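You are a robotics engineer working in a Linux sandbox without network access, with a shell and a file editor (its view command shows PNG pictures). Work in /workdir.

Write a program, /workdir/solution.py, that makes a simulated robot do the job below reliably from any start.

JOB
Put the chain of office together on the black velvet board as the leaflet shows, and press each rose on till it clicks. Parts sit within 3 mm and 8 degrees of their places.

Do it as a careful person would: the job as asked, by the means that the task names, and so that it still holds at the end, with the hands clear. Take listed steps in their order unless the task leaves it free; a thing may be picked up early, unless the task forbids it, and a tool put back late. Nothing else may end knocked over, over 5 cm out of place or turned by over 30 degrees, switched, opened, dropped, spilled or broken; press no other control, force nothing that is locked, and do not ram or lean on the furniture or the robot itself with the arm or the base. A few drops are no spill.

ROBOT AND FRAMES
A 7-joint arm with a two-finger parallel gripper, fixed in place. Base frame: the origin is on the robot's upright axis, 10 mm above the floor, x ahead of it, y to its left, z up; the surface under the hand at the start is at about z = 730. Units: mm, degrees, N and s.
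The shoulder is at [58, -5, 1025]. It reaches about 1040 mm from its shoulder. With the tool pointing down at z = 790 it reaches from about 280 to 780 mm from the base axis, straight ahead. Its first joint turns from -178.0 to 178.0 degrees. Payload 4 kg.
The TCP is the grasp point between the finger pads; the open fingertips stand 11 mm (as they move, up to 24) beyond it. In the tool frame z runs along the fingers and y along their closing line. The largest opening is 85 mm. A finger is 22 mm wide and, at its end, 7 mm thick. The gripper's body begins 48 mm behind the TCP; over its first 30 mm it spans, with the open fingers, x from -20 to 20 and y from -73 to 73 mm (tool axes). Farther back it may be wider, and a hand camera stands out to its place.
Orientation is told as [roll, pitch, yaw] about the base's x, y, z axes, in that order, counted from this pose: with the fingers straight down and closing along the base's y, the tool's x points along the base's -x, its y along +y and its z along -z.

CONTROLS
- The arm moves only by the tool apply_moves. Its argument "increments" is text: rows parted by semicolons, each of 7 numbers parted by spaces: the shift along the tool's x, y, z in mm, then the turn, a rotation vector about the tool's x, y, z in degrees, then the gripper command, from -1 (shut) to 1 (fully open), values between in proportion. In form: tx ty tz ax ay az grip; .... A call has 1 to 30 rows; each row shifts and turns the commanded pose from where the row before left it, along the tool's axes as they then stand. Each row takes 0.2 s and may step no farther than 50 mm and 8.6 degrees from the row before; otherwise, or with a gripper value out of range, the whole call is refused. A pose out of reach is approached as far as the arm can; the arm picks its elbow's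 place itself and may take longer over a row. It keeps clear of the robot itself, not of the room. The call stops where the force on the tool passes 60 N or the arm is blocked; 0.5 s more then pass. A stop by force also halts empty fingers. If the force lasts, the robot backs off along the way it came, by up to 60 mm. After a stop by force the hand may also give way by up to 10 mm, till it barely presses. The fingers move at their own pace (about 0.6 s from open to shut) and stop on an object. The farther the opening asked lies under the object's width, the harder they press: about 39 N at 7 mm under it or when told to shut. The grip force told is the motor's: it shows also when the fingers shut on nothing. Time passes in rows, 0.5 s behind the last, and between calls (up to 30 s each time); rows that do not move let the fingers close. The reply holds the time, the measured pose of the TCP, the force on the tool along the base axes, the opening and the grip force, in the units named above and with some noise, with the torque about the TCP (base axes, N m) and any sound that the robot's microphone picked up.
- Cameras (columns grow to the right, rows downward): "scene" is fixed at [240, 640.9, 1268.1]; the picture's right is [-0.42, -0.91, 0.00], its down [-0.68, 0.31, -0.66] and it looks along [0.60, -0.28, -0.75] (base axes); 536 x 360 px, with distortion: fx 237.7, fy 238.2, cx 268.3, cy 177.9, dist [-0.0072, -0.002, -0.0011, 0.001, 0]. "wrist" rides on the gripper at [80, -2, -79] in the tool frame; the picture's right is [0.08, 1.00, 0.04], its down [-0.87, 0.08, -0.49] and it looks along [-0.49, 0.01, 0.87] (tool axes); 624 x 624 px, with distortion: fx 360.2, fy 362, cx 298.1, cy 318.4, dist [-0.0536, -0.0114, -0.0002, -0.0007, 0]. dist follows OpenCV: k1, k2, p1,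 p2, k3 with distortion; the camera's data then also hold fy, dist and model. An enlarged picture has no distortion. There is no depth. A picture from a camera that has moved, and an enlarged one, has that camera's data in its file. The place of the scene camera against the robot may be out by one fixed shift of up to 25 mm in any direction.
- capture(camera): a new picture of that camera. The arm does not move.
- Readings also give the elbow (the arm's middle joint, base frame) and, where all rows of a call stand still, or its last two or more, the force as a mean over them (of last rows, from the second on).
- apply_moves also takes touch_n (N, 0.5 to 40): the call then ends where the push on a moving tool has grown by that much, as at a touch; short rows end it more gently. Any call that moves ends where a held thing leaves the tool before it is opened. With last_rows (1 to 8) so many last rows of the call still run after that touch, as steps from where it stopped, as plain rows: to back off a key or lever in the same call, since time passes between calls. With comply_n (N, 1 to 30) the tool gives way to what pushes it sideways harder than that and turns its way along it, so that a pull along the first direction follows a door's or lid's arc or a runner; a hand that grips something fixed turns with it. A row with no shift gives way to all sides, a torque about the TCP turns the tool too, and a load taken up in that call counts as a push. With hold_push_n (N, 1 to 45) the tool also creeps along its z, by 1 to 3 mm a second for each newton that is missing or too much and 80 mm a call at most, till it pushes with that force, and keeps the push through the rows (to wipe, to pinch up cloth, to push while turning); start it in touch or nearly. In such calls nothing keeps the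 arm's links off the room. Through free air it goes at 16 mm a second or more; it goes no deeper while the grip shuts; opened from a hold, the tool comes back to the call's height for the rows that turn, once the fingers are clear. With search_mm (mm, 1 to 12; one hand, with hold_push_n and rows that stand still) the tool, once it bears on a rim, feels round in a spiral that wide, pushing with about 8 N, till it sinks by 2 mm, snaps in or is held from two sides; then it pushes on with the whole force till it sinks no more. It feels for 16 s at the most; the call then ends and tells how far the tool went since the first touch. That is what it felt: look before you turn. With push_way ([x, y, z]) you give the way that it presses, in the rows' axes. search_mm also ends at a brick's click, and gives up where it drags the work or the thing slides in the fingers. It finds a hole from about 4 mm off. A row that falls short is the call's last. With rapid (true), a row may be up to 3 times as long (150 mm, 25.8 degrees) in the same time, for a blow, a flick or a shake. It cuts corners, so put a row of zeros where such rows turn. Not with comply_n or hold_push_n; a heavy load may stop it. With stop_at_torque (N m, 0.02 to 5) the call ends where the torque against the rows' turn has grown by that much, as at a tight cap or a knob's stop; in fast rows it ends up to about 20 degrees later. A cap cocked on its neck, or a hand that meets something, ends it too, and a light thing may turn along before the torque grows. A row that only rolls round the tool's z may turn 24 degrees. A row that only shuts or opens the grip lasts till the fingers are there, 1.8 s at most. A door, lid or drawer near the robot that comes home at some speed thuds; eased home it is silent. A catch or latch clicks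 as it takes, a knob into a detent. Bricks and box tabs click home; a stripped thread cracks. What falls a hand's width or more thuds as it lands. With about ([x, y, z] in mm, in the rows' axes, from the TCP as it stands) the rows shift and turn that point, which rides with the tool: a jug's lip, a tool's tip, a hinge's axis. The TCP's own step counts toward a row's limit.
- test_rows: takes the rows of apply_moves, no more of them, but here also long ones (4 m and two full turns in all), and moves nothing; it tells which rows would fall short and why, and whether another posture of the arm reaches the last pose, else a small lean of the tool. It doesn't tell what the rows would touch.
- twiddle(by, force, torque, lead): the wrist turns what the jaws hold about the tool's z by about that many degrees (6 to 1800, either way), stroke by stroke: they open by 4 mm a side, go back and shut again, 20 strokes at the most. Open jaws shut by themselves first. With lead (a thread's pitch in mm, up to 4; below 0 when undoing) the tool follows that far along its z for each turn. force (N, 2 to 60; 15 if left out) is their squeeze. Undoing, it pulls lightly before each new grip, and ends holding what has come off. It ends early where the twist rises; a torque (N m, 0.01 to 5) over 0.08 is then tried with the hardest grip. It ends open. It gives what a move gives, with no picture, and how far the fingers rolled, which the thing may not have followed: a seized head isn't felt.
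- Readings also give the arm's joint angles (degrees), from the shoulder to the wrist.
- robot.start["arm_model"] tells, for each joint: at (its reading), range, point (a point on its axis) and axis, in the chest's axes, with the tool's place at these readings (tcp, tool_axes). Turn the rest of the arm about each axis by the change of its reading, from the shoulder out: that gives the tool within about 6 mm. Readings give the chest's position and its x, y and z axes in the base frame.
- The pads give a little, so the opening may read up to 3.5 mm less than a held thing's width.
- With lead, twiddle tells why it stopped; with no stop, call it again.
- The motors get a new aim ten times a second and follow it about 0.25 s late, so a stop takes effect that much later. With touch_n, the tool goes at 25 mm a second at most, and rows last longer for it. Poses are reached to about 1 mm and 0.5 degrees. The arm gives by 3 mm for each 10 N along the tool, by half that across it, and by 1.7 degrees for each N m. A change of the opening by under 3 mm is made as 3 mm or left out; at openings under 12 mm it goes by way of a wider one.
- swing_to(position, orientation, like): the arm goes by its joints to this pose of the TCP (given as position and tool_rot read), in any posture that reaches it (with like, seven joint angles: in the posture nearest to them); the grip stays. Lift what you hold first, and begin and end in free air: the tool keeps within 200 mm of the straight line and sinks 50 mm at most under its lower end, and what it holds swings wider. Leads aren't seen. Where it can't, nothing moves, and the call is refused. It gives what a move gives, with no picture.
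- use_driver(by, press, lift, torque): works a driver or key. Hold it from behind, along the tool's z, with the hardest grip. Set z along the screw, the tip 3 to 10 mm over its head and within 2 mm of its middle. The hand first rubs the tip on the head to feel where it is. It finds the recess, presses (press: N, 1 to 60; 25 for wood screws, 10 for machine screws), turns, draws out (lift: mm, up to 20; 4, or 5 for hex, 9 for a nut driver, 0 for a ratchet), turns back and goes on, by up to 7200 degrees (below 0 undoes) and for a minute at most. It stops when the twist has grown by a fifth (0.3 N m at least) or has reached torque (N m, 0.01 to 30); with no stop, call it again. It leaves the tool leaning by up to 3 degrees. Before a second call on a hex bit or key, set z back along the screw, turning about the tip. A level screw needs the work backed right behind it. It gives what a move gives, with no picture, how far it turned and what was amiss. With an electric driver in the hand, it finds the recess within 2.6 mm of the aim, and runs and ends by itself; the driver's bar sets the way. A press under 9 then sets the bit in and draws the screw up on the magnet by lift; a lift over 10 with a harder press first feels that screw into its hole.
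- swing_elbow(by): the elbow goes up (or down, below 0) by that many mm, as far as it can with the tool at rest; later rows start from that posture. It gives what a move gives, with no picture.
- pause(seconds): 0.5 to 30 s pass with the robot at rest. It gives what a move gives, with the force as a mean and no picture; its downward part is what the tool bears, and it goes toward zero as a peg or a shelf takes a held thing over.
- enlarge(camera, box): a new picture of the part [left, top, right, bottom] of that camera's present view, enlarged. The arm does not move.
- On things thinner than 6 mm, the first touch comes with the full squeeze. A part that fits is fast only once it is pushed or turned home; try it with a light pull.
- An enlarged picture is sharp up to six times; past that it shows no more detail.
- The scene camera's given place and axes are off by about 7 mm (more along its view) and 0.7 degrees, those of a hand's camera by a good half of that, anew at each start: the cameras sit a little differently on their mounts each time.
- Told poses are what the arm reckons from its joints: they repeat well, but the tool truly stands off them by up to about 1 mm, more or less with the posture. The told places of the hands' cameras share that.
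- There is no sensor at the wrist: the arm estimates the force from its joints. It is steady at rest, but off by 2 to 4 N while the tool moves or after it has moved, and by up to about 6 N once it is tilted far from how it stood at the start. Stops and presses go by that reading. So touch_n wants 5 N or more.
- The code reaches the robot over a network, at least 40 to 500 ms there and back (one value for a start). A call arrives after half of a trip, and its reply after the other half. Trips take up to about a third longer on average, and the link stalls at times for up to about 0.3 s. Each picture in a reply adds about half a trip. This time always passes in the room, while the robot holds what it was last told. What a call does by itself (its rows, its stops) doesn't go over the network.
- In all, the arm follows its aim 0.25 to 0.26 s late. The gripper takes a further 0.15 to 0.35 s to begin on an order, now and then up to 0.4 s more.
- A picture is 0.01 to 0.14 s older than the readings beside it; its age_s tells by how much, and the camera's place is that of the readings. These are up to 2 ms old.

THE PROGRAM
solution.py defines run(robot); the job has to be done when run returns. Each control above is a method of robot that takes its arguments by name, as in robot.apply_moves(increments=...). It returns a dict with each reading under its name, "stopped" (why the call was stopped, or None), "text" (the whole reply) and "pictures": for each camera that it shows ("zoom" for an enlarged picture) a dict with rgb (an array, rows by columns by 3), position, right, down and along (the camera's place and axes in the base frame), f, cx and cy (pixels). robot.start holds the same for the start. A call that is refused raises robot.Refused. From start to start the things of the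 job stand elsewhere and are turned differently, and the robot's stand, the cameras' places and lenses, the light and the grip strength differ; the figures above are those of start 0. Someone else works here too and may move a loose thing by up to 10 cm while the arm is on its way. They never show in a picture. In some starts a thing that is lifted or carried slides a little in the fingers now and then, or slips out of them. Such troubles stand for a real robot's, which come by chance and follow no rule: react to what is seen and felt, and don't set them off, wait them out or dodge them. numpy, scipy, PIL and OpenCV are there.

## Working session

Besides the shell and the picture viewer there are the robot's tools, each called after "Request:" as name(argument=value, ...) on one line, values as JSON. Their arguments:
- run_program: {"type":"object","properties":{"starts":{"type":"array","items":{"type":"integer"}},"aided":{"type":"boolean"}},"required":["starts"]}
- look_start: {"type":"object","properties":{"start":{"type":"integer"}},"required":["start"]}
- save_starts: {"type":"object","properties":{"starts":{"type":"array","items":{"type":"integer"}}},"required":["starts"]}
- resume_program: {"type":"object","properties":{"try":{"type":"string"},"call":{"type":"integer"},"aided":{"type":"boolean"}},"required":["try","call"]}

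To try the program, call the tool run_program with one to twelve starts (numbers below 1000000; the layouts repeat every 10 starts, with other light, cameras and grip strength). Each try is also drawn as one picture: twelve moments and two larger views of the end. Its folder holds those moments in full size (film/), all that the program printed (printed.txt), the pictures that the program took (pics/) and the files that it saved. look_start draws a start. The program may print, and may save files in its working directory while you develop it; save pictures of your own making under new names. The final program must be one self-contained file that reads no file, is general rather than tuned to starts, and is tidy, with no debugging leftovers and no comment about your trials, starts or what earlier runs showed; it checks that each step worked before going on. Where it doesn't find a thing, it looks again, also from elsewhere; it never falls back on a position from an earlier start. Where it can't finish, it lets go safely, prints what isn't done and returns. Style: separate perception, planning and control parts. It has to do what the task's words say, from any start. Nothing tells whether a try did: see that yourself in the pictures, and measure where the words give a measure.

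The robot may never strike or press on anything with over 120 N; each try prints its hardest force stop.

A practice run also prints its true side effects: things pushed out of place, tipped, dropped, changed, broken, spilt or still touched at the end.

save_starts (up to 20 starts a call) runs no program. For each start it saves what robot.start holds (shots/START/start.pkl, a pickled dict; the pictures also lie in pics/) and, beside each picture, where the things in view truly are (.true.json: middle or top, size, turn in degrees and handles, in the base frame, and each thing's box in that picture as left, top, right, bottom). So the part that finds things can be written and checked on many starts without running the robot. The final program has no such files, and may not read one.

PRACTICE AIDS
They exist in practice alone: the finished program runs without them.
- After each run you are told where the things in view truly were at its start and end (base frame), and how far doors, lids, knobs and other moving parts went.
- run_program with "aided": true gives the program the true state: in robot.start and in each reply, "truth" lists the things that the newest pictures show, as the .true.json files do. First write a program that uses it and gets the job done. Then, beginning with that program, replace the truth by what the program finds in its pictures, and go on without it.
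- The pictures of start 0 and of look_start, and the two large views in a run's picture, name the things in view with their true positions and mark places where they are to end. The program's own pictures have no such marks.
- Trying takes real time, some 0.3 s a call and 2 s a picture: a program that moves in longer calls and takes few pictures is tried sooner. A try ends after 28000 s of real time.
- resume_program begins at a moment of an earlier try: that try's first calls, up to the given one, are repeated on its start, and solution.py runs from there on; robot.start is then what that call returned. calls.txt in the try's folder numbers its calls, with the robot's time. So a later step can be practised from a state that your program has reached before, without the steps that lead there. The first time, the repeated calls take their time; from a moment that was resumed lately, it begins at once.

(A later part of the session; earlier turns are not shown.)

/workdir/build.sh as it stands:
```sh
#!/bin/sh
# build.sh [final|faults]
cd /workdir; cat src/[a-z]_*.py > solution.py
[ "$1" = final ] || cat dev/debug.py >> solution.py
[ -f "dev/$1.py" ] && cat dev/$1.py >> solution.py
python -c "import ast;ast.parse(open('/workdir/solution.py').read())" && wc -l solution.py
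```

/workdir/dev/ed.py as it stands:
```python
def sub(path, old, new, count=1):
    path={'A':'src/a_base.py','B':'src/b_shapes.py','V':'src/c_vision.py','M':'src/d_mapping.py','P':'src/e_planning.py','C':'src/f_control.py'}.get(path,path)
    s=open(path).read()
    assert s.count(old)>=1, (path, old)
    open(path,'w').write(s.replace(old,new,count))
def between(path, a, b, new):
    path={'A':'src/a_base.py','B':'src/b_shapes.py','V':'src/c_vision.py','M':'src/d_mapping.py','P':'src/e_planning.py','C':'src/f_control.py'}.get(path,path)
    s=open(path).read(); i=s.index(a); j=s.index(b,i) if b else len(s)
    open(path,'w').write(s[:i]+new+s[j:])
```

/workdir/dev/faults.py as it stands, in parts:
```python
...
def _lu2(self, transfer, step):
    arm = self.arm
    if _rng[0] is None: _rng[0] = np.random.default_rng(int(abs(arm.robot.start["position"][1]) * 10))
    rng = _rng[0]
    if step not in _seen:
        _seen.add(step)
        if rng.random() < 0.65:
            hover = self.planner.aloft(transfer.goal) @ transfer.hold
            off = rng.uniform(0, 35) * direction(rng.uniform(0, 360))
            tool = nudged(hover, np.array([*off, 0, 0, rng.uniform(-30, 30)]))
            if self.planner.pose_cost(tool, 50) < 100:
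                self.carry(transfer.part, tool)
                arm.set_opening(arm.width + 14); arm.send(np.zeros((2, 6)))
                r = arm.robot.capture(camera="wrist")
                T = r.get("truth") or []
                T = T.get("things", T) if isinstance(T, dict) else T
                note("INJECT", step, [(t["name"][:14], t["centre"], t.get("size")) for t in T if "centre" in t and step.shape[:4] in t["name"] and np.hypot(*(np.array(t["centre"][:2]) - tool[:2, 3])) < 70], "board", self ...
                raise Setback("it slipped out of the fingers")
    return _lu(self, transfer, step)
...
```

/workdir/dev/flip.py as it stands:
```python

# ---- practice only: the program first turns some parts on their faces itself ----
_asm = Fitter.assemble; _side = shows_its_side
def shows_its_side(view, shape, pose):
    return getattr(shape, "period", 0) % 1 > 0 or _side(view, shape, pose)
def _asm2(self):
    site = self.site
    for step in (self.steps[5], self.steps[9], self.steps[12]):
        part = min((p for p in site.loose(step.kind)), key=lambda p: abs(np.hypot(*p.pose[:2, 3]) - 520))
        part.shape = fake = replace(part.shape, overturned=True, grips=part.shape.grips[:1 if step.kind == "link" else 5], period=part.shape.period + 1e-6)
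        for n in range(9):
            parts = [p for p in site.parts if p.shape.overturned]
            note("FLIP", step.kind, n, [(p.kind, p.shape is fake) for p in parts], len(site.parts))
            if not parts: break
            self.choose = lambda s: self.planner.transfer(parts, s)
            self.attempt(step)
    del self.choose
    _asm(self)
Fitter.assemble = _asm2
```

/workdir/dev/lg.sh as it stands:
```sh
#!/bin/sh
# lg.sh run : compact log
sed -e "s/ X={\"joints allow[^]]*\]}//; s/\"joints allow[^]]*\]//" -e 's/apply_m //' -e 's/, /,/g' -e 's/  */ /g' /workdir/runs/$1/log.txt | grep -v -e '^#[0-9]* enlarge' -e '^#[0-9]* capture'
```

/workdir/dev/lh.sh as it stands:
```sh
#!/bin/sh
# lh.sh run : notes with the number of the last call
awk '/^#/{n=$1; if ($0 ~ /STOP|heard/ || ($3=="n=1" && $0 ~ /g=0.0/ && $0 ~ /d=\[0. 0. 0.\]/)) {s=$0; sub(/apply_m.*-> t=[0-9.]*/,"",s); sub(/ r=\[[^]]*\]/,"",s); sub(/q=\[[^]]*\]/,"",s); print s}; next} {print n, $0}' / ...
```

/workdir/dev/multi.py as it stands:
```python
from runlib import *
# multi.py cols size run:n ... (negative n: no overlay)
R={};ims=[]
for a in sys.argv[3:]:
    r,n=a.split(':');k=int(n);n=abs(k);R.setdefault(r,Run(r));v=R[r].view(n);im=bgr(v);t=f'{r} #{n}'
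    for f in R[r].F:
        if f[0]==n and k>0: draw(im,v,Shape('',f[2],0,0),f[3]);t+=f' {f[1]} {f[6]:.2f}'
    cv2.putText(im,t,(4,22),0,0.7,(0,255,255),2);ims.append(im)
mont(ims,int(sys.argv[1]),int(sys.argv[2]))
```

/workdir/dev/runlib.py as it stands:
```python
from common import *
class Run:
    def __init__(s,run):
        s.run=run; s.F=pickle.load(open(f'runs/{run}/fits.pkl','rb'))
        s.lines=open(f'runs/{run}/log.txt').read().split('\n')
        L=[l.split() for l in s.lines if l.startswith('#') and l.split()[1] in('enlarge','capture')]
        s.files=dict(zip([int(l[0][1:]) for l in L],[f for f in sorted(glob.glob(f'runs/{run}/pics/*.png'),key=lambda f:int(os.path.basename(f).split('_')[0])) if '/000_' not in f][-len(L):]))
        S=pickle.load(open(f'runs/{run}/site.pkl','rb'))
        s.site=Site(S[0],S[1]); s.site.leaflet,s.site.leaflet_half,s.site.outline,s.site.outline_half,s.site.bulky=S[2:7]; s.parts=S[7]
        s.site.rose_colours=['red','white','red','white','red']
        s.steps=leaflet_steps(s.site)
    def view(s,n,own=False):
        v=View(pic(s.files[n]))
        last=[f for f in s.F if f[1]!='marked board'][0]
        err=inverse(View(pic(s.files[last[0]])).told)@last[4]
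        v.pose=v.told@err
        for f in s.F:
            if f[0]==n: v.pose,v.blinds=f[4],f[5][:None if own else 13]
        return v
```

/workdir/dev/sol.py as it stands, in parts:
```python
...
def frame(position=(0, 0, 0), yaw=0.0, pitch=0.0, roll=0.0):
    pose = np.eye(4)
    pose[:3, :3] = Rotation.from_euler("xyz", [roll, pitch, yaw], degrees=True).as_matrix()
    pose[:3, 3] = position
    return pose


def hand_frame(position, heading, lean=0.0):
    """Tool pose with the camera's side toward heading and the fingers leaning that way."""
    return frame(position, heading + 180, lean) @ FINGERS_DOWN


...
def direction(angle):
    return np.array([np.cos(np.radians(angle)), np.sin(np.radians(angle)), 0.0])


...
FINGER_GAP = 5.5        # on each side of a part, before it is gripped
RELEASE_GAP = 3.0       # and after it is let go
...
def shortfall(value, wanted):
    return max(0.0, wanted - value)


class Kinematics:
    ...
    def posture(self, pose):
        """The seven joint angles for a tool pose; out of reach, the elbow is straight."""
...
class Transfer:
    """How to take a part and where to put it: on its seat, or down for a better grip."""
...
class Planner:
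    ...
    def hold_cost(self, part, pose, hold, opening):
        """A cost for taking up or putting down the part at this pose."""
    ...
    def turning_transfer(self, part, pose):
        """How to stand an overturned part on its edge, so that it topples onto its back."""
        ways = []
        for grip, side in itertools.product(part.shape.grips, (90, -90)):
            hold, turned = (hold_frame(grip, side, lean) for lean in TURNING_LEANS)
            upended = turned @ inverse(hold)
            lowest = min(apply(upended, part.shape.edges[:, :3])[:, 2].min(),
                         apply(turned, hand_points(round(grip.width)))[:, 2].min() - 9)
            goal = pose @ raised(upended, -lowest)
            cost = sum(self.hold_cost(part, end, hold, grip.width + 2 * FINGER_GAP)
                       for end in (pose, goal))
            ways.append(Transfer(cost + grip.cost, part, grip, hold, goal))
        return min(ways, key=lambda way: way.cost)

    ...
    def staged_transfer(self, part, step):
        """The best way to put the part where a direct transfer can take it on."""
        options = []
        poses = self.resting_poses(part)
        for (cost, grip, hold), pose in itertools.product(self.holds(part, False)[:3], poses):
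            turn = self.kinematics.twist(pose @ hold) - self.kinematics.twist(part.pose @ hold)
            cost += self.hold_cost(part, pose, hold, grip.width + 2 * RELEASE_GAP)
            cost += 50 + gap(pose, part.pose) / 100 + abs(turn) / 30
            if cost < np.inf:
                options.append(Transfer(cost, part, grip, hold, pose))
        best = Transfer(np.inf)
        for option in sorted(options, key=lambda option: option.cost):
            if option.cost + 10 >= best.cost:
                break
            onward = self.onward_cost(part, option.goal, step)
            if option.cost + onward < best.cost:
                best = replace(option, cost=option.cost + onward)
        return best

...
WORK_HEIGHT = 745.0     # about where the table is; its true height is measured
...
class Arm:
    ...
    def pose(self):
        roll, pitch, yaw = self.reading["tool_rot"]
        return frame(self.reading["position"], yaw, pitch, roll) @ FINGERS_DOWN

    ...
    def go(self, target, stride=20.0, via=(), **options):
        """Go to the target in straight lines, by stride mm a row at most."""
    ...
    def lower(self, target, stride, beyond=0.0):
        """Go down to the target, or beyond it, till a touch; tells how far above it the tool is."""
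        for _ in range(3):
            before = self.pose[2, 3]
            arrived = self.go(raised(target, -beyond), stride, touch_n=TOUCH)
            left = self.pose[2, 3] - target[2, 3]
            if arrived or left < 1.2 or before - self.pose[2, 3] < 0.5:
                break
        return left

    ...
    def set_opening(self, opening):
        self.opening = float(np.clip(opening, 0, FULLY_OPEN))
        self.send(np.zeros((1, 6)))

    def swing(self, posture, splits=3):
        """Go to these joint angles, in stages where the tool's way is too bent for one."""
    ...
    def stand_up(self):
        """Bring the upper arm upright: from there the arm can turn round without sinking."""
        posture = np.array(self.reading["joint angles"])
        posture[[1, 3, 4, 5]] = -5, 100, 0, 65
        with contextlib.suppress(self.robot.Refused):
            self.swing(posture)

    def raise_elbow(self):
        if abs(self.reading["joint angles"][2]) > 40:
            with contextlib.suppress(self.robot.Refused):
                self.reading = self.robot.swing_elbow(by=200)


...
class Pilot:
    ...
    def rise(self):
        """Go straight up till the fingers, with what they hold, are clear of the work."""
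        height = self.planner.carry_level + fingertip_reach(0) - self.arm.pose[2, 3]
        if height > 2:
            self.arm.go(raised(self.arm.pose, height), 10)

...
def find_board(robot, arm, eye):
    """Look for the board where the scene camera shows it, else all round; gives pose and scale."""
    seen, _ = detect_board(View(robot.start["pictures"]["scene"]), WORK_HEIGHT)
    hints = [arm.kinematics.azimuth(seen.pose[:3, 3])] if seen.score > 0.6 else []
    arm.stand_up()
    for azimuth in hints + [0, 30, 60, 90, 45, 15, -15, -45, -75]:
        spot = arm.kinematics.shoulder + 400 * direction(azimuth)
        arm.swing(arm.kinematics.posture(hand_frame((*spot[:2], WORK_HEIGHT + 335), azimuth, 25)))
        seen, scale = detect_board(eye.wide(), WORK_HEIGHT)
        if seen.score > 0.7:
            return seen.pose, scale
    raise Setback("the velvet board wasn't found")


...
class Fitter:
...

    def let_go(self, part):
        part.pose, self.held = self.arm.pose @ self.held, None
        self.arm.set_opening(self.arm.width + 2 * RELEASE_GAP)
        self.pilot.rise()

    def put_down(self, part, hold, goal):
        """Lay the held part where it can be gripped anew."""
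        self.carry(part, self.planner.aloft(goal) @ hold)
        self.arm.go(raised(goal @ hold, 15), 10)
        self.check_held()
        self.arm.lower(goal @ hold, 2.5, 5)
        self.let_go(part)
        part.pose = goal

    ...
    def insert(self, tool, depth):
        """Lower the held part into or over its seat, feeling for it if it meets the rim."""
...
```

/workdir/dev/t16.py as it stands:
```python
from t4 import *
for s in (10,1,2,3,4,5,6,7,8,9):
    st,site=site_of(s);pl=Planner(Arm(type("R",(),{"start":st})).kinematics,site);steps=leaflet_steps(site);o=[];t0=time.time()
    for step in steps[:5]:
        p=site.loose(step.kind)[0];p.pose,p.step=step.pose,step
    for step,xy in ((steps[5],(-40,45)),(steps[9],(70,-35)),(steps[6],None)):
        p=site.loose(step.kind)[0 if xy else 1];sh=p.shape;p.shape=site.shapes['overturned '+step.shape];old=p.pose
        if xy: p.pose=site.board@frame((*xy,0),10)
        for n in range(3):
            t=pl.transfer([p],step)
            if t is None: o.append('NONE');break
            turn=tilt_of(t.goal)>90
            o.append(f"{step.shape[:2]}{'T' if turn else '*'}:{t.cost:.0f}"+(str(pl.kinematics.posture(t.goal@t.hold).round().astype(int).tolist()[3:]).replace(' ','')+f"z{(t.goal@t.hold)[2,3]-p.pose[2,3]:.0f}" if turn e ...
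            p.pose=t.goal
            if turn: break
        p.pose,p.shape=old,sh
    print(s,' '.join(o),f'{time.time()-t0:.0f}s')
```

```bash
cd /workdir && for r in 016_start16 016_start39; do echo == $r; awk '/^#/{n=$1} /PLAN pendant/{exit} /FLIP|LEAFLET/{p=1} /LEAFLET/{print; p=0} p&&/FLIP|PLAN|leaning|SETBACK|heard|reach/{print n,$0}' runs/$r/log.txt | sed -e 's/  */ /g; s/, /,/g' -e "s/'//g" -e 's/between plates . and .//; s/on plate .//; s/final=False//; s/apply_m.*X=//' | cut -c1-140; done
```

```text
== 016_start16
 LEAFLET [red,white,red,white,red]
#52 FLIP link 0 [(link,True)] 14
#52 PLAN link  cost=61  from=[ 139. -543. 746.] across=90 cy=0 lean=0 twist=-85->-89 (0.2s)
#64 FLIP link 1 [(link,True)] 14
#64 PLAN link  cost=9  TURN from=[ 319. -411. 758.] across=90 cy=0 lean=-35 twist=90->94 (0.0s)
#72 #72 swing_e {by: 200} -> t=148.0 p=[301.9,-423.1,815.0] r=[0.2,77.1,-146.6] F=[1.6,-0.6,1.2] w=16.0/63.5 q=[-99,76,-16,70,-43,90,144] X=
#78 #78 swing_e {by: 200} -> t=160.2 p=[320.2,-386.4,951.7] r=[0.4,0.1,123.5] F=[2.1,0.8,0.6] w=22.9/1.0 q=[-42,27,21,91,-10,64,9] X={out of
#79 leaning []
#79 leaning []
#81 leaning []
#81 leaning []
#83 leaning []
#83 leaning []
#83 FLIP link 2 [] 13
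#83 FLIP red rose 0 [(red rose,True)] 13
#83 PLAN red rose  cost=0  TURN from=[ 212. -499. 751.] across=54 cy=0 lean=-35 twist=16->17 (0.0s)
#85 SETBACK it doesnt lie as it did
#88 FLIP red rose 1 [] 14
#88 FLIP white rose 0 [(white rose,True)] 14
#88 PLAN white rose  cost=15  TURN from=[ 627. -136. 751.] across=162 cy=0 lean=-35 twist=63->65 (0.0s)
#96 #96 swing_e {by: 200} -> t=220.9 p=[613.9,-150.0,816.0] r=[2.0,76.6,-128.7] F=[0.6,-0.4,-0.4] w=42.4/63.8 q=[-50,69,-5,87,-76,76,156] X=
#104 #104 swing_e {by: 200} -> t=235.9 p=[612.1,-121.7,940.0] r=[-0.3,0.1,167.0] F=[0.8,1.1,0.8] w=48.3/0.0 q=[-2,40,22,70,-15,72,10] X={out
#105 leaning []
#105 leaning [(gilt rose^,599,-173,748,1,0.93)]
#105 FLIP white rose 1 [(white rose,False)] 14
#105 PLAN white rose  cost=3  TURN from=[ 599. -173. 748.] across=160 cy=0 lean=-35 twist=-92->-94 (0.0s)
#113 #113 swing_e {by: 200} -> t=268.6 p=[605.7,-155.3,816.2] r=[-0.1,77.1,69.7] F=[2.3,0.3,-0.1] w=44.1/62.9 q=[18,83,21,47,42,98,-130] X={
#119 FLIP white rose 2 [] 14
== 016_start39
 LEAFLET [red,white,red,white,red]
#51 FLIP link 0 [(link,True)] 14
#51 PLAN link  cost=54  from=[559. 52. 746.] across=90 cy=0 lean=0 twist=-9->-33 (0.2s)
#64 FLIP link 1 [(link,True)] 14
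#64 PLAN link  cost=0  TURN from=[422. 304. 757.] across=90 cy=0 lean=-35 twist=-32->-34 (0.0s)
#77 leaning []
#77 leaning [(link^,421,307,758,4,0.97)]
#77 FLIP link 2 [(link,False)] 14
#77 PLAN link  cost=58  from=[421. 307. 758.] across=90 cy=0 lean=0 twist=-21->-33 (0.2s)
#89 FLIP link 3 [(link,False)] 14
#89 PLAN link  cost=0  TURN from=[421. 304. 758.] across=90 cy=0 lean=-35 twist=-33->-35 (0.0s)
#102 FLIP link 4 [] 14
#102 FLIP red rose 0 [(red rose,True)] 14
#102 PLAN red rose  cost=52  from=[292. 294. 746.] across=18 cy=0 lean=0 twist=20->30 (0.3s)
#114 FLIP red rose 1 [(red rose,True)] 14
#114 PLAN red rose  cost=0  TURN from=[279. 473. 757.] across=18 cy=0 lean=-35 twist=30->31 (0.0s)
#128 leaning []
#128 leaning [(gilt rose^,275,450,758,0,1.0)]
#128 FLIP red rose 2 [(red rose,False)] 14
#128 PLAN red rose  cost=0  TURN from=[275. 450. 758.] across=0 cy=0 lean=-35 twist=25->27 (0.0s)
#141 FLIP red rose 3 [] 14
#141 FLIP white rose 0 [(white rose,True)] 14
#141 PLAN white rose  cost=0  TURN from=[561. -55. 748.] across=126 cy=0 lean=-35 twist=46->48 (0.0s)
#149 #149 swing_e {by: 200} -> t=338.2 p=[546.8,-68.0,815.3] r=[-1.0,77.1,-141.5] F=[-0.4,-1.7,0.8] w=40.8/43.7 q=[-83,87,-54,117,-68,21,174
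#155 #155 swing_e {by: 200} -> t=352.8 p=[545.5,-53.3,941.1] r=[-0.1,-0.3,174.1] F=[0.2,-0.8,0.1] w=46.8/0.1 q=[-20,32,-22,86,-167,-65,170] 
#156 leaning []
#156 leaning [(gilt rose^,550,-75,746,0,1.0)]
#156 FLIP white rose 1 [(white rose,False)] 14
#156 PLAN white rose  cost=0  TURN from=[550. -75. 746.] across=120 cy=0 lean=-35 twist=38->40 (0.0s)
#157 #157 {out of reach,approached as far as the arm can: row 9 (row 9: joint 6,7 at its end (1 is at the shoulder); short by 4.0 mm and 2.0
#158 #158 swing_e {by: 200} -> t=368.9 p=[553.0,-72.1,822.9] r=[0.1,-33.4,-151.4] F=[0.5,1.2,1.0] w=54.8/0.0 q=[-22,80,-76,57,-109,-117,175]
#159 #159 {out of reach,approached as far as the arm can: row 1 (row 1: joint 6,7 at its end (1 is at the shoulder); short by 3.0 mm and 2.0
#160 #160 swing_e {by: 200} -> t=370.9 p=[552.1,-72.2,821.4] r=[0.1,-33.9,-150.9] F=[0.0,1.2,0.4] w=54.8/0.0 q=[-21,80,-75,57,-109,-118,176]
#162 #162 swing_e {by: 200} -> t=373.0 p=[551.7,-71.8,820.4] r=[0.8,-33.9,-151.3] F=[-0.1,1.0,0.7] w=54.8/0.0 q=[-21,80,-75,57,-109,-117,175
#165 #165 {out of reach,approached as far as the arm can: row 1 (row 1: joint 6,7 at its end (1 is at the shoulder); short by 4.0 mm and 1.0
#169 #169 {out of reach,approached as far as the arm can: row 1 (row 1: joint 6,7 at its end (1 is at the shoulder); short by 12.0 mm and 0.
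#171 #171 swing_e {by: 200} -> t=391.4 p=[533.9,-85.7,814.9] r=[-0.5,77.2,-150.3] F=[-0.7,-0.5,-0.8] w=42.4/43.3 q=[-93,98,-63,124,57,-8,54]
#177 FLIP white rose 2 [] 14
```

```bash
cd /workdir && python - <<'E'
import re,glob,numpy as np
for r in sorted(glob.glob('runs/01[0-6]*')):
    try: Q=np.array([eval(m) for m in re.findall(r'q=(\[[^\]]*\])',open(r+'/log.txt').read())])[4:]
    except: continue
    if len(Q): print(r[5:],np.abs(Q[:,2]).max(),np.abs(Q[:,4]).max(),Q[:,5].min(),np.abs(Q[:,6]).max(),open(r+'/log.txt').read().count('short by'),end=' | ')
E
echo; sh dev/lh.sh 016_start16 | grep -A22 'PLAN link between plates 1' | tail -24 | cut -c1-150 | head -14; python dev/multi.py 3 500 016_start16:79 016_start16:81 016_start16:83
```

```text
010_start0 46 42 6 119 0 | 011_start22 55 50 -40 107 0 | 011_start23 67 41 -38 154 0 | 011_start25 46 105 2 164 0 | 011_start29 68 120 -24 156 0 | 012_start31 46 44 -22 122 0 | 012_start34 49 38 -10 155 0 | 012_start36 56 47 -4 118 0 | 012_start37 41 38 -2 116 0 | 012_start38 60 69 -8 146 0 | 014_start16 40 25 37 116 0 | 014_start39 42 34 39 108 0 | 014_start42 55 50 -39 106 0 | 014_start45 52 55 -8 117 0 | 015_start16 62 36 -4 133 0 | 015_start39 54 122 14 156 0 | 015_start42 41 39 -21 114 0 | 016_start16 68 76 -1 156 0 | 016_start39 78 167 -118 176 4 | 
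--
#213 PLAN link between plates 1 and 2 cost=0 final=True from=[ 312. -431. 760.] across=90 cy=0 lean=0 twist=-64->46 (0.0s)
#216 locate link s=0.76 [ 313.2 -429.78 757.84] yaw=55.4 d= [ 0.79 1.3 -2.13 -0.22 -0.14 -0.5 ]
#219 p=[313.4,-429.6,787.0] F=[-0.1,0.3,1.5] w=16.0/63.5 
#222 locate link s=0.76 held d= [ 0.73 0.38 1.19 0.27 -0.52 -0.12]
#222 locate pegs s=0.54 [ 537.5 -262.52 764.96] yaw=-162.1 d= [ 0.15 0.21 -0.23 0.02 -0.04 0.46]
#224 locate link s=0.90 held d= [-0.78 -0.27 -1.01 -0.19 0.25 -0.05]
#227 p=[538.2,-263.6,795.3] F=[0.2,0.9,2.4] w=16.0/63.6 STOP=row 10: TOUCH
#227 down [ 0.79 -0.99 0.47 0.19 0.09 -0.11]
#231 seated link s=0.82 d= [ 0.06 -0.71 0.27 0.31 0.2 -0.32]
#231 PLAN link between plates 2 and 3 cost=0 final=True from=[ 326. -561. 746.] across=90 cy=0 lean=0 twist=34->78 (0.0s)
#233 locate link s=0.75 [ 326.59 -560.75 745.02] yaw=150.0 d= [ 0.45 0.18 -1.32 -0.17 0.09 0.11]
#237 p=[326.2,-560.9,775.2] F=[0.5,0.3,2.1] w=16.0/63.8 
#240 locate link s=0.67 held d= [ 1.12 0.4 1.2 -0.75 -1.26 -0.22]
```

View /workdir/dev/m.png

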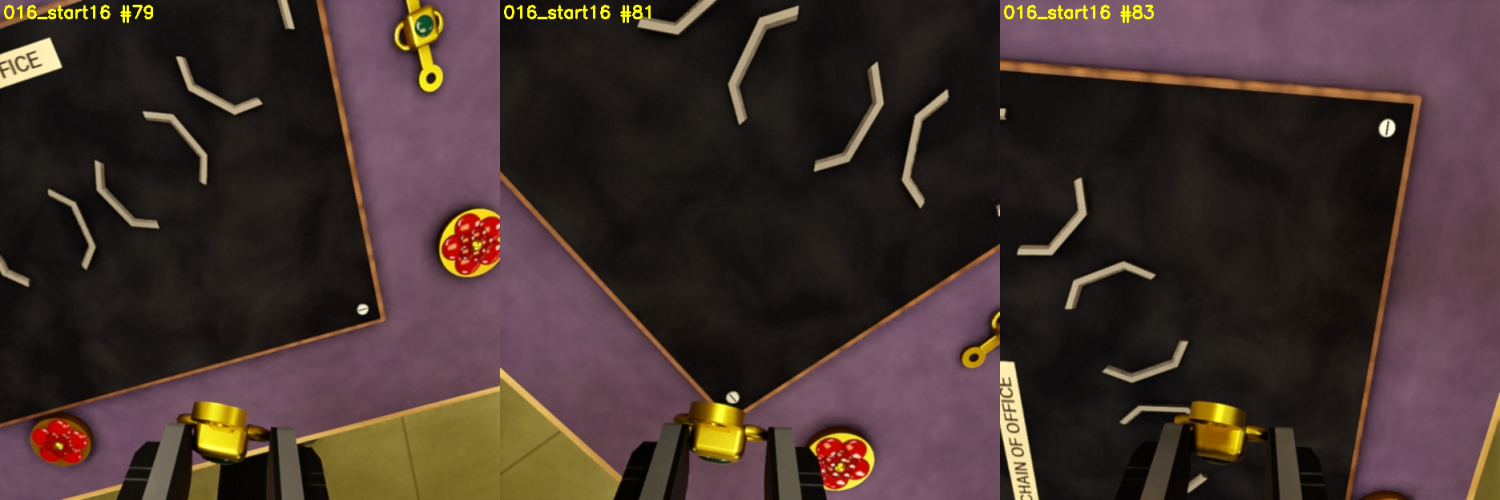

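```bash
cd /workdir && cat > /tmp/e3.py <<'E'
import sys; sys.path.insert(0,'dev')
from ed import *
sub('C','''    def raise_elbow(self):''','''    def look_out(self, azimuth):
        """Hold the hand high toward this azimuth, in the arm's usual posture."""
        x, y, _ = self.kinematics.shoulder + 400 * direction(azimuth)
        self.swing(self.kinematics.posture(hand_frame((x, y, WORK_HEIGHT + 335), azimuth, 25)))

    def untangle(self):
        """Bring back a wrist that has flipped over, since it soon meets its limits."""
        if abs(self.reading["joint angles"][4]) > 140:
            azimuth = self.kinematics.azimuth(self.pose[:3, 3])
            self.go(frame((0, 0, 80) - 80 * direction(azimuth)) @ self.pose)
            self.stand_up()
            with contextlib.suppress(self.robot.Refused):
                self.look_out(azimuth)

    def raise_elbow(self):''')
sub('C','''        spot = arm.kinematics.shoulder + 400 * direction(azimuth)
        arm.swing(arm.kinematics.posture(hand_frame((*spot[:2], WORK_HEIGHT + 335), azimuth, 25)))
''','''        arm.look_out(azimuth)
''')
sub('C','''        for _ in range(3):
            route =''','''        for _ in range(3):
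            if not len(load):
                arm.untangle()
            route =''')
sub('C','''    def let_go(self, part):''','''    def let_go(self, part, finger_gap):''')
sub('C','''        self.arm.set_opening(self.arm.width + 2 * RELEASE_GAP)
        self.pilot.rise()''','''        self.arm.set_opening(self.arm.width + 2 * finger_gap)
        self.pilot.rise()''')
sub('C','''        self.let_go(part)
        part.pose = goal''','''        self.let_go(part, FINGER_GAP)
        part.pose = goal''')
sub('C','''        self.let_go(part)
''','''        self.let_go(part, RELEASE_GAP)
''')
sub('P','''            cost += self.hold_cost(part, pose, hold, grip.width + 2 * RELEASE_GAP)''','''            cost += self.hold_cost(part, pose, hold, grip.width + 2 * FINGER_GAP)''')
E
python /tmp/e3.py; sed -e 's/(self.steps\[5\], self.steps\[9\], self.steps\[12\])/(self.steps[12],)/' -e 's/^    _asm(self)/    pass/' dev/flip.py > dev/flip1.py; ./build.sh flip1
```

```text
2033 solution.py
```

Request:
run_program(starts=[39], aided=true)

```text
start 39: the program ran to its end; ended at 220 s after 86 calls; force stops 0; side effects: none; picture: runs/017_start39/film.png
truly, at the start (base frame, mm): gilt back plate middle [113.0, 499.0, 756.0], turned 135.0 degrees; gilt back plate middle [160.0, 562.0, 756.0], turned 160.0 degrees; pendant plate middle [132.0, 673.0, 756.0], turned -40.0 degrees; gilt back plate middle [22.0, 675.0, 756.0], turned 29.0 degrees; gilt back plate middle [318.0, 824.0, 756.0], turned -62.0 degrees; gilt link middle [559.0, 53.0, 751.0], turned 177.0 degrees; gilt link middle [451.0, 150.0, 751.0], turned -91.0 degrees; gilt link middle [783.0, 421.0, 751.0], turned 112.0 degrees; gilt link middle [804.0, 176.0, 751.0], turned 16.0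 degrees; red enamel rose middle [292.0, 295.0, 753.0], turned 180.0 degrees; white enamel rose middle [532.0, 223.0, 753.0], turned 27.0 degrees; red enamel rose middle [645.0, 189.0, 753.0], turned 68.0 degrees; white enamel rose middle [562.0, -55.0, 753.0], turned 148.0 degrees; red enamel rose middle [627.0, 332.0, 753.0], turned 120.0 degrees
truly, at the end (base frame, mm): gilt back plate middle [113.0, 499.0, 756.0], turned 135.0 degrees; gilt back plate middle [160.0, 562.0, 756.0], turned 160.0 degrees; pendant plate middle [132.0, 673.0, 756.0], turned -40.0 degrees; gilt back plate middle [22.0, 675.0, 756.0], turned 29.0 degrees; gilt back plate middle [318.0, 824.0, 756.0], turned -62.0 degrees; gilt link middle [559.0, 53.0, 751.0], turned 177.0 degrees; gilt link middle [451.0, 150.0, 751.0], turned -91.0 degrees; gilt link middle [783.0, 421.0, 751.0], turned 112.0 degrees; gilt link middle [804.0, 176.0, 751.0], turned 16.0 degrees; red enamel rose middle [292.0, 295.0, 753.0], turned 180.0 degrees; white enamel rose middle [532.0, 223.0, 753.0], turned 27.0 degrees; red enamel rose middle [645.0, 189.0, 753.0], turned 68.0 degrees; white enamel rose middle [533.0, -77.0, 753.0], turned 137.0 degrees; red enamel rose middle [627.0, 332.0, 753.0], turned 120.0 degrees; chain leaflet middle [570.0, 628.0, 887.0], turned -55.0 degrees
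The chain is put together, and every rose has clicked.
```

```bash
cd /workdir && sh dev/lg.sh 017_start39 | awk '/FLIP/{p=1} p' | sed -e 's/d=\[[^]]*\]//; s/F=\[[^]]*\]//; s/{.position.*} ->/->/; s/g=[0-9.]*//; s/t=[0-9.]* //' | grep -v locate | cut -c1-140 | sed -n 7,34p
```

```text
#57 n=4   -> p=[564.0,-51.8,818.7] r=[0.2,-35.0,-140.3]  w=40.8/43.2 q=[9,61,9,58,12,89,34]
#58 n=15   -> p=[546.4,-67.4,815.3] r=[0.0,76.7,-140.8]  w=40.8/43.0 q=[-90,99,-68,117,5,8,106]
#59 swing_e {'by': 200} -> p=[546.6,-66.6,814.3] r=[0.0,77.0,-140.6]  w=40.8/43.4 q=[-83,86,-53,117,-70,21,176] X={'out of reach,approached 
#60 n=2   -> p=[545.6,-67.2,794.7] r=[0.1,77.0,-140.0]  w=40.8/43.4 q=[-83,90,-53,115,-65,21,173]
#61 n=9   {'touch_n': 7.0} -> p=[546.6,-66.9,774.2] r=[0.2,77.0,-140.0]  w=40.8/42.8 q=[-86,97,-57,113,-45,14,159]
#62 n=1   -> p=[546.6,-66.8,774.3] r=[0.2,77.0,-139.9]  w=51.6/0.1 q=[-86,97,-57,113,-46,14,159]
#63 n=5   -> p=[546.7,-66.3,817.2] r=[0.2,76.9,-139.9]  w=51.6/0.1 q=[-87,93,-62,117,-43,12,152]
#64 n=16   -> p=[544.9,-52.9,941.4] r=[-0.2,-0.3,174.3]  w=51.6/0.0 q=[-44,53,-78,85,-128,-84,139]
#65 swing_e {'by': 200} -> p=[544.8,-53.0,941.5] r=[-0.1,-0.2,174.3]  w=51.6/0.1 q=[-20,32,-22,86,-168,-65,170] X={'out of reach,approached 
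 detect [('link',559,52,746,0.96)]
 leaning []
 leaning [('gilt rose^',543,-70,746,0,1.0)]
 FLIP white rose 1 [('white rose',False)] 14
 PLAN white rose on plate 2 cosfinal=False TURN from=[543. -70. 746.] across=120 cy=0 lean=-35 twist=38->40 (0.0s)
#67 n=6   -> p=[464.5,-44.7,1020.9] r=[-0.1,-0.1,174.3]  w=54.8/0.2 q=[-42,22,-50,92,-162,-74,163]
#68 swing_t -> p=[431.1,64.6,1112.4] r=[1.6,-18.4,-8.5]  w=54.8/0.2 q=[-38,-4,-47,100,1,65,162]
#69 swing_t -> p=[458.0,-42.2,1079.9] r=[0.3,25.0,174.2]  w=54.8/0.1 q=[-8,-4,-2,110,0,50,0]
#70 n=12   -> p=[547.4,-66.6,818.3] r=[-0.3,-34.8,-150.2]  w=54.8/0.2 q=[3,61,3,59,13,92,26]
#72 n=2   -> p=[547.0,-67.2,787.0] r=[0.1,-35.1,-149.8]  w=54.8/0.2 q=[3,64,3,59,14,88,25]
#73 n=5   {'touch_n': 7.0} -> p=[547.1,-68.0,771.4] r=[0.0,-35.1,-150.2]  w=54.8/0.0 q=[3,65,3,59,13,87,24]
#74 n=1   -> p=[547.3,-67.9,771.8] r=[0.0,-35.1,-150.2]  w=42.4/44.3 q=[3,65,3,59,13,87,24]
#75 n=4   -> p=[546.3,-67.8,818.6] r=[0.0,-35.0,-150.1]  w=42.4/43.3 q=[3,61,3,59,14,91,26]
#76 n=15   -> p=[527.5,-79.1,815.5] r=[0.0,77.5,-149.7]  w=42.4/43.6 q=[-95,101,-65,126,30,-6,83]
#77 swing_e {'by': 200} -> p=[527.4,-79.1,814.9] r=[-0.4,77.3,-150.0]  w=42.4/43.3 q=[-70,73,-28,126,79,-52,21]
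#78 n=3   -> p=[527.5,-78.7,794.3] r=[-0.4,76.9,-150.5]  w=42.4/44.1 q=[-70,76,-27,125,78,-53,23]
#79 n=8   {'touch_n': 7.0} -> p=[526.4,-79.3,774.5] r=[-0.5,76.8,-150.7]  w=42.4/43.8 q=[-70,79,-26,124,79,-53,24]
#80 n=1   -> p=[526.4,-79.3,774.8] r=[-0.4,76.8,-150.6]  w=54.0/0.1 q=[-70,79,-26,124,79,-53,24]
#81 n=5   -> p=[526.4,-79.0,817.0] r=[-0.4,76.8,-150.5]  w=54.0/0.1 q=[-70,73,-28,127,77,-52,22]
```

```bash
cd /workdir && cat > /tmp/e4.py <<'E'
import sys; sys.path.insert(0,'dev')
from ed import *
sub('P','''            ways.append(Transfer(cost + grip.cost, part, grip, hold, goal))''','''            # A wrist that straightens on the way may flip over.
            cost += shortfall(self.kinematics.posture(goal @ hold)[5], 50)
            ways.append(Transfer(cost + grip.cost, part, grip, hold, goal))''')
E
python /tmp/e4.py; python dev/t16.py | cut -c1-150; sed -i 's/if rng.random() < 0.65:/if rng.random() < (0.8 if step.shape in ("link", "rose") else 0.0):/' dev/faults.py; ./build.sh faults
```

```text
10 li*:63 liT:9[67,56,96,-152]z34 ro*:62 roT:11[67,-41,103,158]z34 li*:66 liT:10[56,-37,111,156]z34 2s
1 li*:75 liT:8[65,52,100,-151]z34 ro*:61 roT:10[55,-43,110,151]z34 liT:30[80,-76,82,155]z33 1s
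2 li*:63 liT:8[67,61,94,-148]z34 ro*:59 roT:8[56,-46,108,150]z34 li*:64 liT:10[65,49,102,-152]z34 1s
3 li*:62 liT:6[57,-58,100,145]z34 ro*:57 roT:7[41,-55,110,138]z34 li*:116 liT:3[44,-59,104,138]z34 1s
4 li*:60 liT:5[46,54,107,-142]z34 ro*:60 roT:10[69,-52,98,154]z34 li*:61 liT:7[47,-47,112,147]z34 1s
5 li*:88 liT:9[60,61,96,-144]z34 ro*:61 roT:10[53,-46,109,149]z34 li*:112 liT:9[78,75,83,-153]z34 1s
6 li*:62 liT:8[53,-45,110,149]z34 ro*:60 roT:9[66,-49,101,153]z34 li*:62 liT:10[69,-54,97,152]z34 1s
7 li*:63 liT:9[72,-62,91,152]z34 ro*:57 roT:6[58,-57,100,146]z34 li*:58 liT:4[41,-53,110,140]z34 1s
8 li*:61 liT:5[44,52,110,-142]z34 ro*:60 roT:9[57,-44,107,152]z34 li*:66 liT:9[63,-46,103,153]z34 1s
9 li*:60 liT:5[50,54,106,-142]z34 ro*:60 roT:9[69,-52,98,153]z34 li*:62 liT:10[74,-55,94,155]z34 1s
2053 solution.py
```

Request:
run_program(starts=[16,39,42,45], aided=true)

```text
start 16: the program ran to its end; ended at 803 s after 338 calls; force stops 0; side effects: none; picture: runs/018_start16/film.png
truly, at the start (base frame, mm): gilt back plate middle [741.0, 38.0, 756.0], turned 125.0 degrees; gilt back plate middle [332.0, -709.0, 756.0], turned 5.0 degrees; pendant plate middle [559.0, 57.0, 756.0], turned -18.0 degrees; gilt back plate middle [168.0, -796.0, 756.0], turned -41.0 degrees; gilt back plate middle [525.0, -84.0, 756.0], turned 104.0 degrees; gilt link middle [434.0, -667.0, 751.0], turned 13.0 degrees; gilt link middle [140.0, -543.0, 751.0], turned 14.0 degrees; gilt link middle [174.0, -616.0, 751.0], turned 134.0 degrees; gilt link middle [326.0, -561.0, 751.0], turned -30.0 degrees; red enamel rose middle [213.0, -496.0, 753.0], turned -168.0 degrees; white enamel rose middle [357.0, -629.0, 753.0], turned -107.0 degrees; red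 enamel rose middle [70.0, -636.0, 753.0], turned -113.0 degrees; white enamel rose middle [626.0, -138.0, 753.0], turned -94.0 degrees; red enamel rose middle [355.0, -197.0, 753.0], turned 12.0 degrees
truly, at the end (base frame, mm): gilt back plate middle [499.0, -278.0, 768.0], turned -150.0 degrees; gilt back plate middle [401.0, -409.0, 768.0], turned 78.0 degrees; pendant plate middle [407.0, -311.0, 768.0], turned -127.0 degrees; gilt back plate middle [402.0, -492.0, 768.0], turned -79.0 degrees; gilt back plate middle [578.0, -254.0, 768.0], turned -175.0 degrees; gilt link middle [416.0, -369.0, 771.0], turned 65.0 degrees; gilt link middle [597.0, -318.0, 752.0], turned -128.0 degrees; gilt link middle [466.0, -303.0, 771.0], turned -138.0 degrees; gilt link middle [538.0, -263.0, 771.0], turned 17.0 degrees; red enamel rose middle [213.0, -496.0, 753.0], turned -168.0 degrees; white enamel rose middle [357.0, -629.0, 753.0], turned -107.0 degrees; red enamel rose middle [70.0, -636.0, 753.0], turned -113.0 degrees; white enamel rose middle [626.0, -138.0, 753.0], turned -94.0 degrees; red enamel rose middle [355.0, -197.0, 753.0], turned 12.0 degrees; chain leaflet middle [666.0, -410.0, 870.0], turned -125.0 degrees
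Trouble with the link: it slipped out of the fingers.
Trouble with the link: it slipped out of the fingers.
Trouble with the link: it doesn't lie as it did.
Trouble with the link: it doesn't lie as it did.
Trouble with the link: it doesn't lie as it did.
Trouble with the link: it doesn't lie as it did.
Trouble with the link: it doesn't lie as it did.
Trouble with the link: it doesn't lie as it did.
Trouble with the link: it doesn't lie as it did.
Trouble with the link: it doesn't lie as it did.
Trouble with the link: it doesn't lie as it did.
Trouble with the link: it doesn't lie as it did.
Stopped, since the link between plates 4 and 5 couldn't be fitted. Not done: link between plates 4 and 5, red rose on plate 1, red rose on plate 3, red rose on plate 5, white rose on plate 2, white rose on plate 4.

start 39: the program ran to its end; ended at 1040 s after 568 calls; force stops 0; side effects: none; picture: runs/018_start39/film.png
truly, at the start (base frame, mm): gilt back plate middle [113.0, 499.0, 756.0], turned 135.0 degrees; gilt back plate middle [160.0, 562.0, 756.0], turned 160.0 degrees; pendant plate middle [132.0, 673.0, 756.0], turned -40.0 degrees; gilt back plate middle [22.0, 675.0, 756.0], turned 29.0 degrees; gilt back plate middle [318.0, 824.0, 756.0], turned -62.0 degrees; gilt link middle [559.0, 53.0, 751.0], turned 177.0 degrees; gilt link middle [451.0, 150.0, 751.0], turned -91.0 degrees; gilt link middle [783.0, 421.0, 751.0], turned 112.0 degrees; gilt link middle [804.0, 176.0, 751.0], turned 16.0 degrees; red enamel rose middle [292.0, 295.0, 753.0], turned 180.0 degrees; white enamel rose middle [532.0, 223.0, 753.0], turned 27.0 degrees; red enamel rose middle [645.0, 189.0, 753.0], turned 68.0 degrees; white enamel rose middle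 [562.0, -55.0, 753.0], turned 148.0 degrees; red enamel rose middle [627.0, 332.0, 753.0], turned 120.0 degrees
truly, at the end (base frame, mm): gilt back plate middle [346.0, 586.0, 767.0], turned 79.0 degrees; gilt back plate middle [442.0, 382.0, 767.0], turned -29.0 degrees; pendant plate middle [353.0, 412.0, 767.0], turned -52.0 degrees; gilt back plate middle [348.0, 506.0, 767.0], turned -77.0 degrees; gilt back plate middle [517.0, 359.0, 767.0], turned -5.0 degrees; gilt link middle [344.0, 546.0, 771.0], turned -89.0 degrees; gilt link middle [361.0, 469.0, 771.0], turned -65.0 degrees; gilt link middle [478.0, 368.0, 771.0], turned -17.0 degrees; gilt link middle [410.0, 406.0, 771.0], turned 139.0 degrees; red enamel rose middle [346.0, 586.0, 777.0], turned -173.0 degrees; white enamel rose middle [442.0, 382.0, 777.0], turned 43.0 degrees; red enamel rose middle [381.0, 434.0, 777.0], turned 92.0 degrees; white enamel rose middle [348.0, 506.0, 777.0], turned 139.0 degrees; red enamel rose middle [517.0, 359.0, 777.0], turned 140.0 degrees; chain leaflet middle [570.0, 628.0, 887.0], turned -55.0 degrees
Trouble with the pendant: it doesn't lie as it did.
Trouble with the plate: it slipped out of the fingers.
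Trouble with the plate: it slipped out of the fingers.
Trouble with the link: it slipped out of the fingers.
Trouble with the link: it slipped out of the fingers.
Trouble with the link: it slipped out of the fingers.
Trouble with the link: it slipped out of the fingers.
Trouble with the red rose: it slipped out of the fingers.
Trouble with the red rose: it slipped out of the fingers.
Trouble with the white rose: it slipped out of the fingers.
The chain is put together, and every rose has clicked.

start 42: the program ran to its end; ended at 1123 s after 580 calls; force stops 0; side effects: none; picture: runs/018_start42/film.png
truly, at the start (base frame, mm): gilt back plate middle [559.0, 316.0, 759.0], turned -101.0 degrees; gilt back plate middle [485.0, 154.0, 759.0], turned 116.0 degrees; pendant plate middle [314.0, 866.0, 759.0], turned 30.0 degrees; gilt back plate middle [161.0, 435.0, 759.0], turned -115.0 degrees; gilt back plate middle [360.0, 187.0, 759.0], turned -120.0 degrees; gilt link middle [706.0, 109.0, 755.0], turned 153.0 degrees; gilt link middle [692.0, 257.0, 755.0], turned 109.0 degrees; gilt link middle [646.0, 163.0, 755.0], turned 172.0 degrees; gilt link middle [291.0, 262.0, 755.0], turned 139.0 degrees; red enamel rose middle [188.0, 854.0, 756.0], turned -47.0 degrees; white enamel rose middle [-16.0, 790.0, 756.0], turned -170.0 degrees; red enamel rose middle [496.0, 257.0, 756.0], turned 133.0 degrees; white enamel rose middle [70.0, 573.0, 756.0], turned -119.0 degrees; red enamel rose middle [684.0, 359.0, 756.0], turned 70.0 degrees
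truly, at the end (base frame, mm): gilt back plate middle [298.0, 535.0, 771.0], turned -76.0 degrees; gilt back plate middle [477.0, 388.0, 771.0], turned 176.0 degrees; pendant plate middle [305.0, 439.0, 771.0], turned -51.0 degrees; gilt back plate middle [294.0, 618.0, 771.0], turned -100.0 degrees; gilt back plate middle [398.0, 410.0, 771.0], turned 152.0 degrees; gilt link middle [313.0, 497.0, 775.0], turned 117.0 degrees; gilt link middle [292.0, 576.0, 775.0], turned -87.0 degrees; gilt link middle [436.0, 395.0, 775.0], turned 164.0 degrees; gilt link middle [363.0, 433.0, 775.0], turned -40.0 degrees; red enamel rose middle [477.0, 388.0, 781.0], turned -148.0 degrees; white enamel rose middle [398.0, 410.0, 781.0], turned -99.0 degrees; red enamel rose middle [294.0, 618.0, 781.0], turned 116.0 degrees; white enamel rose middle [298.0, 535.0, 781.0], turned -148.0 degrees; red enamel rose middle [334.0, 462.0, 781.0], turned 93.0 degrees; chain leaflet middle [558.0, 602.0, 890.0], turned -47.0 degrees
Trouble with the link: it slipped out of the fingers.
Trouble with the link: it slipped out of the fingers.
Trouble with the link: the fingers didn't get a proper hold.
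Trouble with the link: it slipped out of the fingers.
The link between plates 4 and 5 is out of place.
Trouble with the red rose: it slipped out of the fingers.
Trouble with the red rose: it slipped out of the fingers.
Trouble with the white rose: it slipped out of the fingers.
Trouble with the white rose: it slipped out of the fingers.
The chain is put together, and every rose has clicked.

start 45: the program ran to its end; ended at 991 s after 540 calls; force stops 0; side effects: none; picture: runs/018_start45/film.png
truly, at the start (base frame, mm): gilt back plate middle [414.0, 105.0, 752.0], turned -136.0 degrees; gilt back plate middle [519.0, -154.0, 752.0], turned 138.0 degrees; pendant plate middle [795.0, 509.0, 752.0], turned 110.0 degrees; gilt back plate middle [419.0, -184.0, 752.0], turned -124.0 degrees; gilt back plate middle [581.0, 470.0, 752.0], turned 46.0 degrees; gilt link middle [506.0, -64.0, 747.0], turned -129.0 degrees; gilt link middle [586.0, 646.0, 747.0], turned -15.0 degrees; gilt link middle [773.0, -158.0, 747.0], turned 92.0 degrees; gilt link middle [414.0, -87.0, 747.0], turned 129.0 degrees; red enamel rose middle [637.0, -85.0, 749.0], turned -81.0 degrees; white enamel rose middle [517.0, 578.0, 749.0], turned -56.0 degrees; red enamel rose middle [425.0, 28.0, 749.0], turned -137.0 degrees; white enamel rose middle [644.0, -203.0, 749.0], turned -81.0 degrees; red enamel rose middle [463.0, -326.0, 749.0], turned -105.0 degrees; chain leaflet middle [827.0, 207.0, 880.0], turned -90.0 degrees
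truly, at the end (base frame, mm): gilt back plate middle [652.0, 35.0, 765.0], turned -44.0 degrees; gilt back plate middle [602.0, 109.0, 765.0], turned -69.0 degrees; pendant plate middle [546.0, 199.0, 765.0], turned -92.0 degrees; gilt back plate middle [607.0, 286.0, 765.0], turned 64.0 degrees; gilt back plate middle [663.0, 356.0, 765.0], turned 40.0 degrees; gilt link middle [594.0, 243.0, 769.0], turned -104.0 degrees; gilt link middle [624.0, 70.0, 769.0], turned 124.0 degrees; gilt link middle [591.0, 153.0, 769.0], turned 100.0 degrees; gilt link middle [633.0, 324.0, 769.0], turned -128.0 degrees; red enamel rose middle [586.0, 198.0, 776.0], turned -92.0 degrees; white enamel rose middle [602.0, 109.0, 776.0], turned -141.0 degrees; red enamel rose middle [652.0, 35.0, 776.0], turned -116.0 degrees; white enamel rose middle [607.0, 286.0, 776.0], turned 28.0 degrees; red enamel rose middle [663.0, 356.0, 776.0], turned -140.0 degrees; chain leaflet middle [827.0, 207.0, 880.0], turned -90.0 degrees
Trouble with the link: it slipped out of the fingers.
Trouble with the link: it slipped out of the fingers.
Trouble with the link: it slipped out of the fingers.
Trouble with the link: it slipped out of the fingers.
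Trouble with the link: it slipped out of the fingers.
Trouble with the link: it doesn't lie as it did.
Trouble with the link: it doesn't lie as it did.
Trouble with the red rose: it slipped out of the fingers.
Trouble with the white rose: it slipped out of the fingers.
The chain is put together, and every rose has clicked.
```

```bash
cd /workdir && sh dev/lg.sh 018_start16 | awk '/^#/{n=$1;next} {print n,$0}' | sed "s/'//g" | awk '/INJECT/{c++} c==2' | cut -c1-190 | head -24; echo;  sh dev/lg.sh 018_start45 | awk '/^#/{n=$1;next} {print n,$0}' | sed "s/'//g" | grep -B5 -A3 'doesnt lie' | cut -c1-190
```

```text
#217  INJECT link between plates 3 and 4 [(gilt link,[433.0,-380.0,768.0],[65.0,28.0,11.0])] board 757.208
#217  SETBACK it slipped out of the fingers
#219  seated link s=0.20 d= [-0.47 0.77 -1.2 -0.45 3.3 -0.85]
#221  seated link s=0.18 d= [ 2.12 0.16 1.19 -3.46 -5.75 -1.74]
#223  seated link s=0.18 d= [-2.98 -0.98 -0.56 0.89 -1.84 1.37]
#226  seated link s=0.18 d= [-0.94 -1.3 0.72 2.39 10.17 0.47]
#228  detect [(pendant,437,-334,758,0.77),(plate,402,-491,758,0.87),(plate,402,-409,758,0.8),(plate,499,-279,758,0.76)]
#228  leaning [(link,433,-380,764,9,0.84),(link,466,-302,763,1,0.8)]
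#228  leaning []
#228  PLAN link between plates 3 and 4 cost=60 final=False from=[ 433. -380. 764.] across=90 cy=0 lean=0 twist=-48->-52 (0.4s)
#230  locate link s=0.78 [ 433.34 -379.94 762.48] yaw=86.5 d= [-0.01 -0.32 -1.27 -0.91 -0.65 0.2 ]
#240  locate link s=0.77 [ 332.22 -376.72 757.58] yaw=73.4 d= [ 0.76 -0.77 0.37 -0.16 0.14 -0.05]
#242  seated link s=0.82 d= [ 0.02 -0.16 -0.37 -0.25 -0.28 0.04]
#242  seated plate s=0.82 d= [-0.69 0.07 0.43 0.11 -0.02 0.08]
#245  seated plate s=0.95 d= [ 0.2 -0.49 0.36 -0.28 0.03 -0.04]
#245  PLAN link between plates 3 and 4 cost=0 final=True from=[ 332. -377. 758.] across=90 cy=0 lean=0 twist=-52->112 (0.0s)
#247  locate link s=0.76 [ 331.52 -375.79 757.23] yaw=73.5 d= [-0.7 0.94 -0.34 0.02 -0.09 0.04]
#253  locate link s=0.74 held d= [ 0.76 0.93 1.19 0.26 -0.87 0.11]
#253  locate pegs s=0.73 [ 416.37 -369.45 766.03] yaw=-115.0 d= [-0.08 0.2 0.82 -0.02 -0.01 -0.46]
#255  locate link s=0.80 held d= [-0.3 -0.76 -0.99 -0.21 0.39 0.06]
#258  down [ 0.59 -0.28 0.18 0.3 0.06 -0.29]
#261  seated link s=0.85 d= [-0.42 0.33 -0.08 0.11 0.44 -0.23]
#261  PLAN link between plates 4 and 5 cost=98 final=False from=[ 598. -318. 751.] across=0 cy=0 lean=20 twist=-8->-11 (0.3s)
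#263  locate link s=0.67 [ 598.92 -318.08 753.7 ] yaw=51.8 d= [ 1.19 0.25 3.14 -0.07 0.35 0.18]

#309  detect [(pendant,587,198,754,0.77),(plate,653,35,755,0.83),(plate,603,109,755,0.8),(red rose,637,-85,742,0.73)]
#309  leaning [(link,645,94,764,10,0.73),(link,591,153,762,1,0.68)]
#309  leaning []
#309  PLAN link between plates 4 and 5 cost=68 final=False from=[645. 94. 764.] across=90 cy=0 lean=10 twist=-11->-19 (0.4s)
#311  locate link s=0.70 [645.61 94.38 763.84] yaw=177.8 d= [ 0.36 0.8 -0.37 4.49 0.17 -0.42]
#311  SETBACK it doesnt lie as it did
#314  detect [(pendant,587,197,754,0.79),(plate,653,34,755,0.86),(plate,603,109,755,0.77),(red rose,637,-85,742,0.68)]
#314  leaning [(link,646,93,765,14,0.72),(link,592,152,763,2,0.67)]
#314  leaning [(link^,645,92,758,9,0.84)]
--
#329  PLAN link between plates 4 and 5 cost=8 final=False TURN from=[528. 55. 754.] across=90 cy=0 lean=-35 twist=101->104 (0.0s)
#334  locate link s=0.78 [527.91 56.51 753.48] yaw=108.1 d= [-0.28 1.26 -0.72 0.58 -0.12 0.1 ]
#347  detect [(red rose,426,28,742,0.96),(plate,602,109,755,0.82),(link,536,59,755,0.81),(plate,653,34,755,0.73),(plate,587,198,755,0.7)]
#347  PLAN link between plates 4 and 5 cost=0 final=True from=[536. 59. 755.] across=90 cy=0 lean=0 twist=-74->117 (0.0s)
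#350  locate link s=0.24 [526.67 61.91 755.39] yaw=111.7 d= [-8.9 3.09 0.21 -0.59 -0.32 -1.71]
#350  SETBACK it doesnt lie as it did
#353  detect [(red rose,426,28,742,0.96),(plate,602,109,755,0.85),(link,505,114,755,0.84),(plate,653,35,755,0.77),(plate,587,198,755,0.69)]
#355  seated link s=0.86 d= [ 0.91 -0.31 -0.23 0.07 -0.27 -0.05]
#355  seated plate s=0.85 d= [ 0.71 0.1 0.03 0.2 0.1 -0.02]
```

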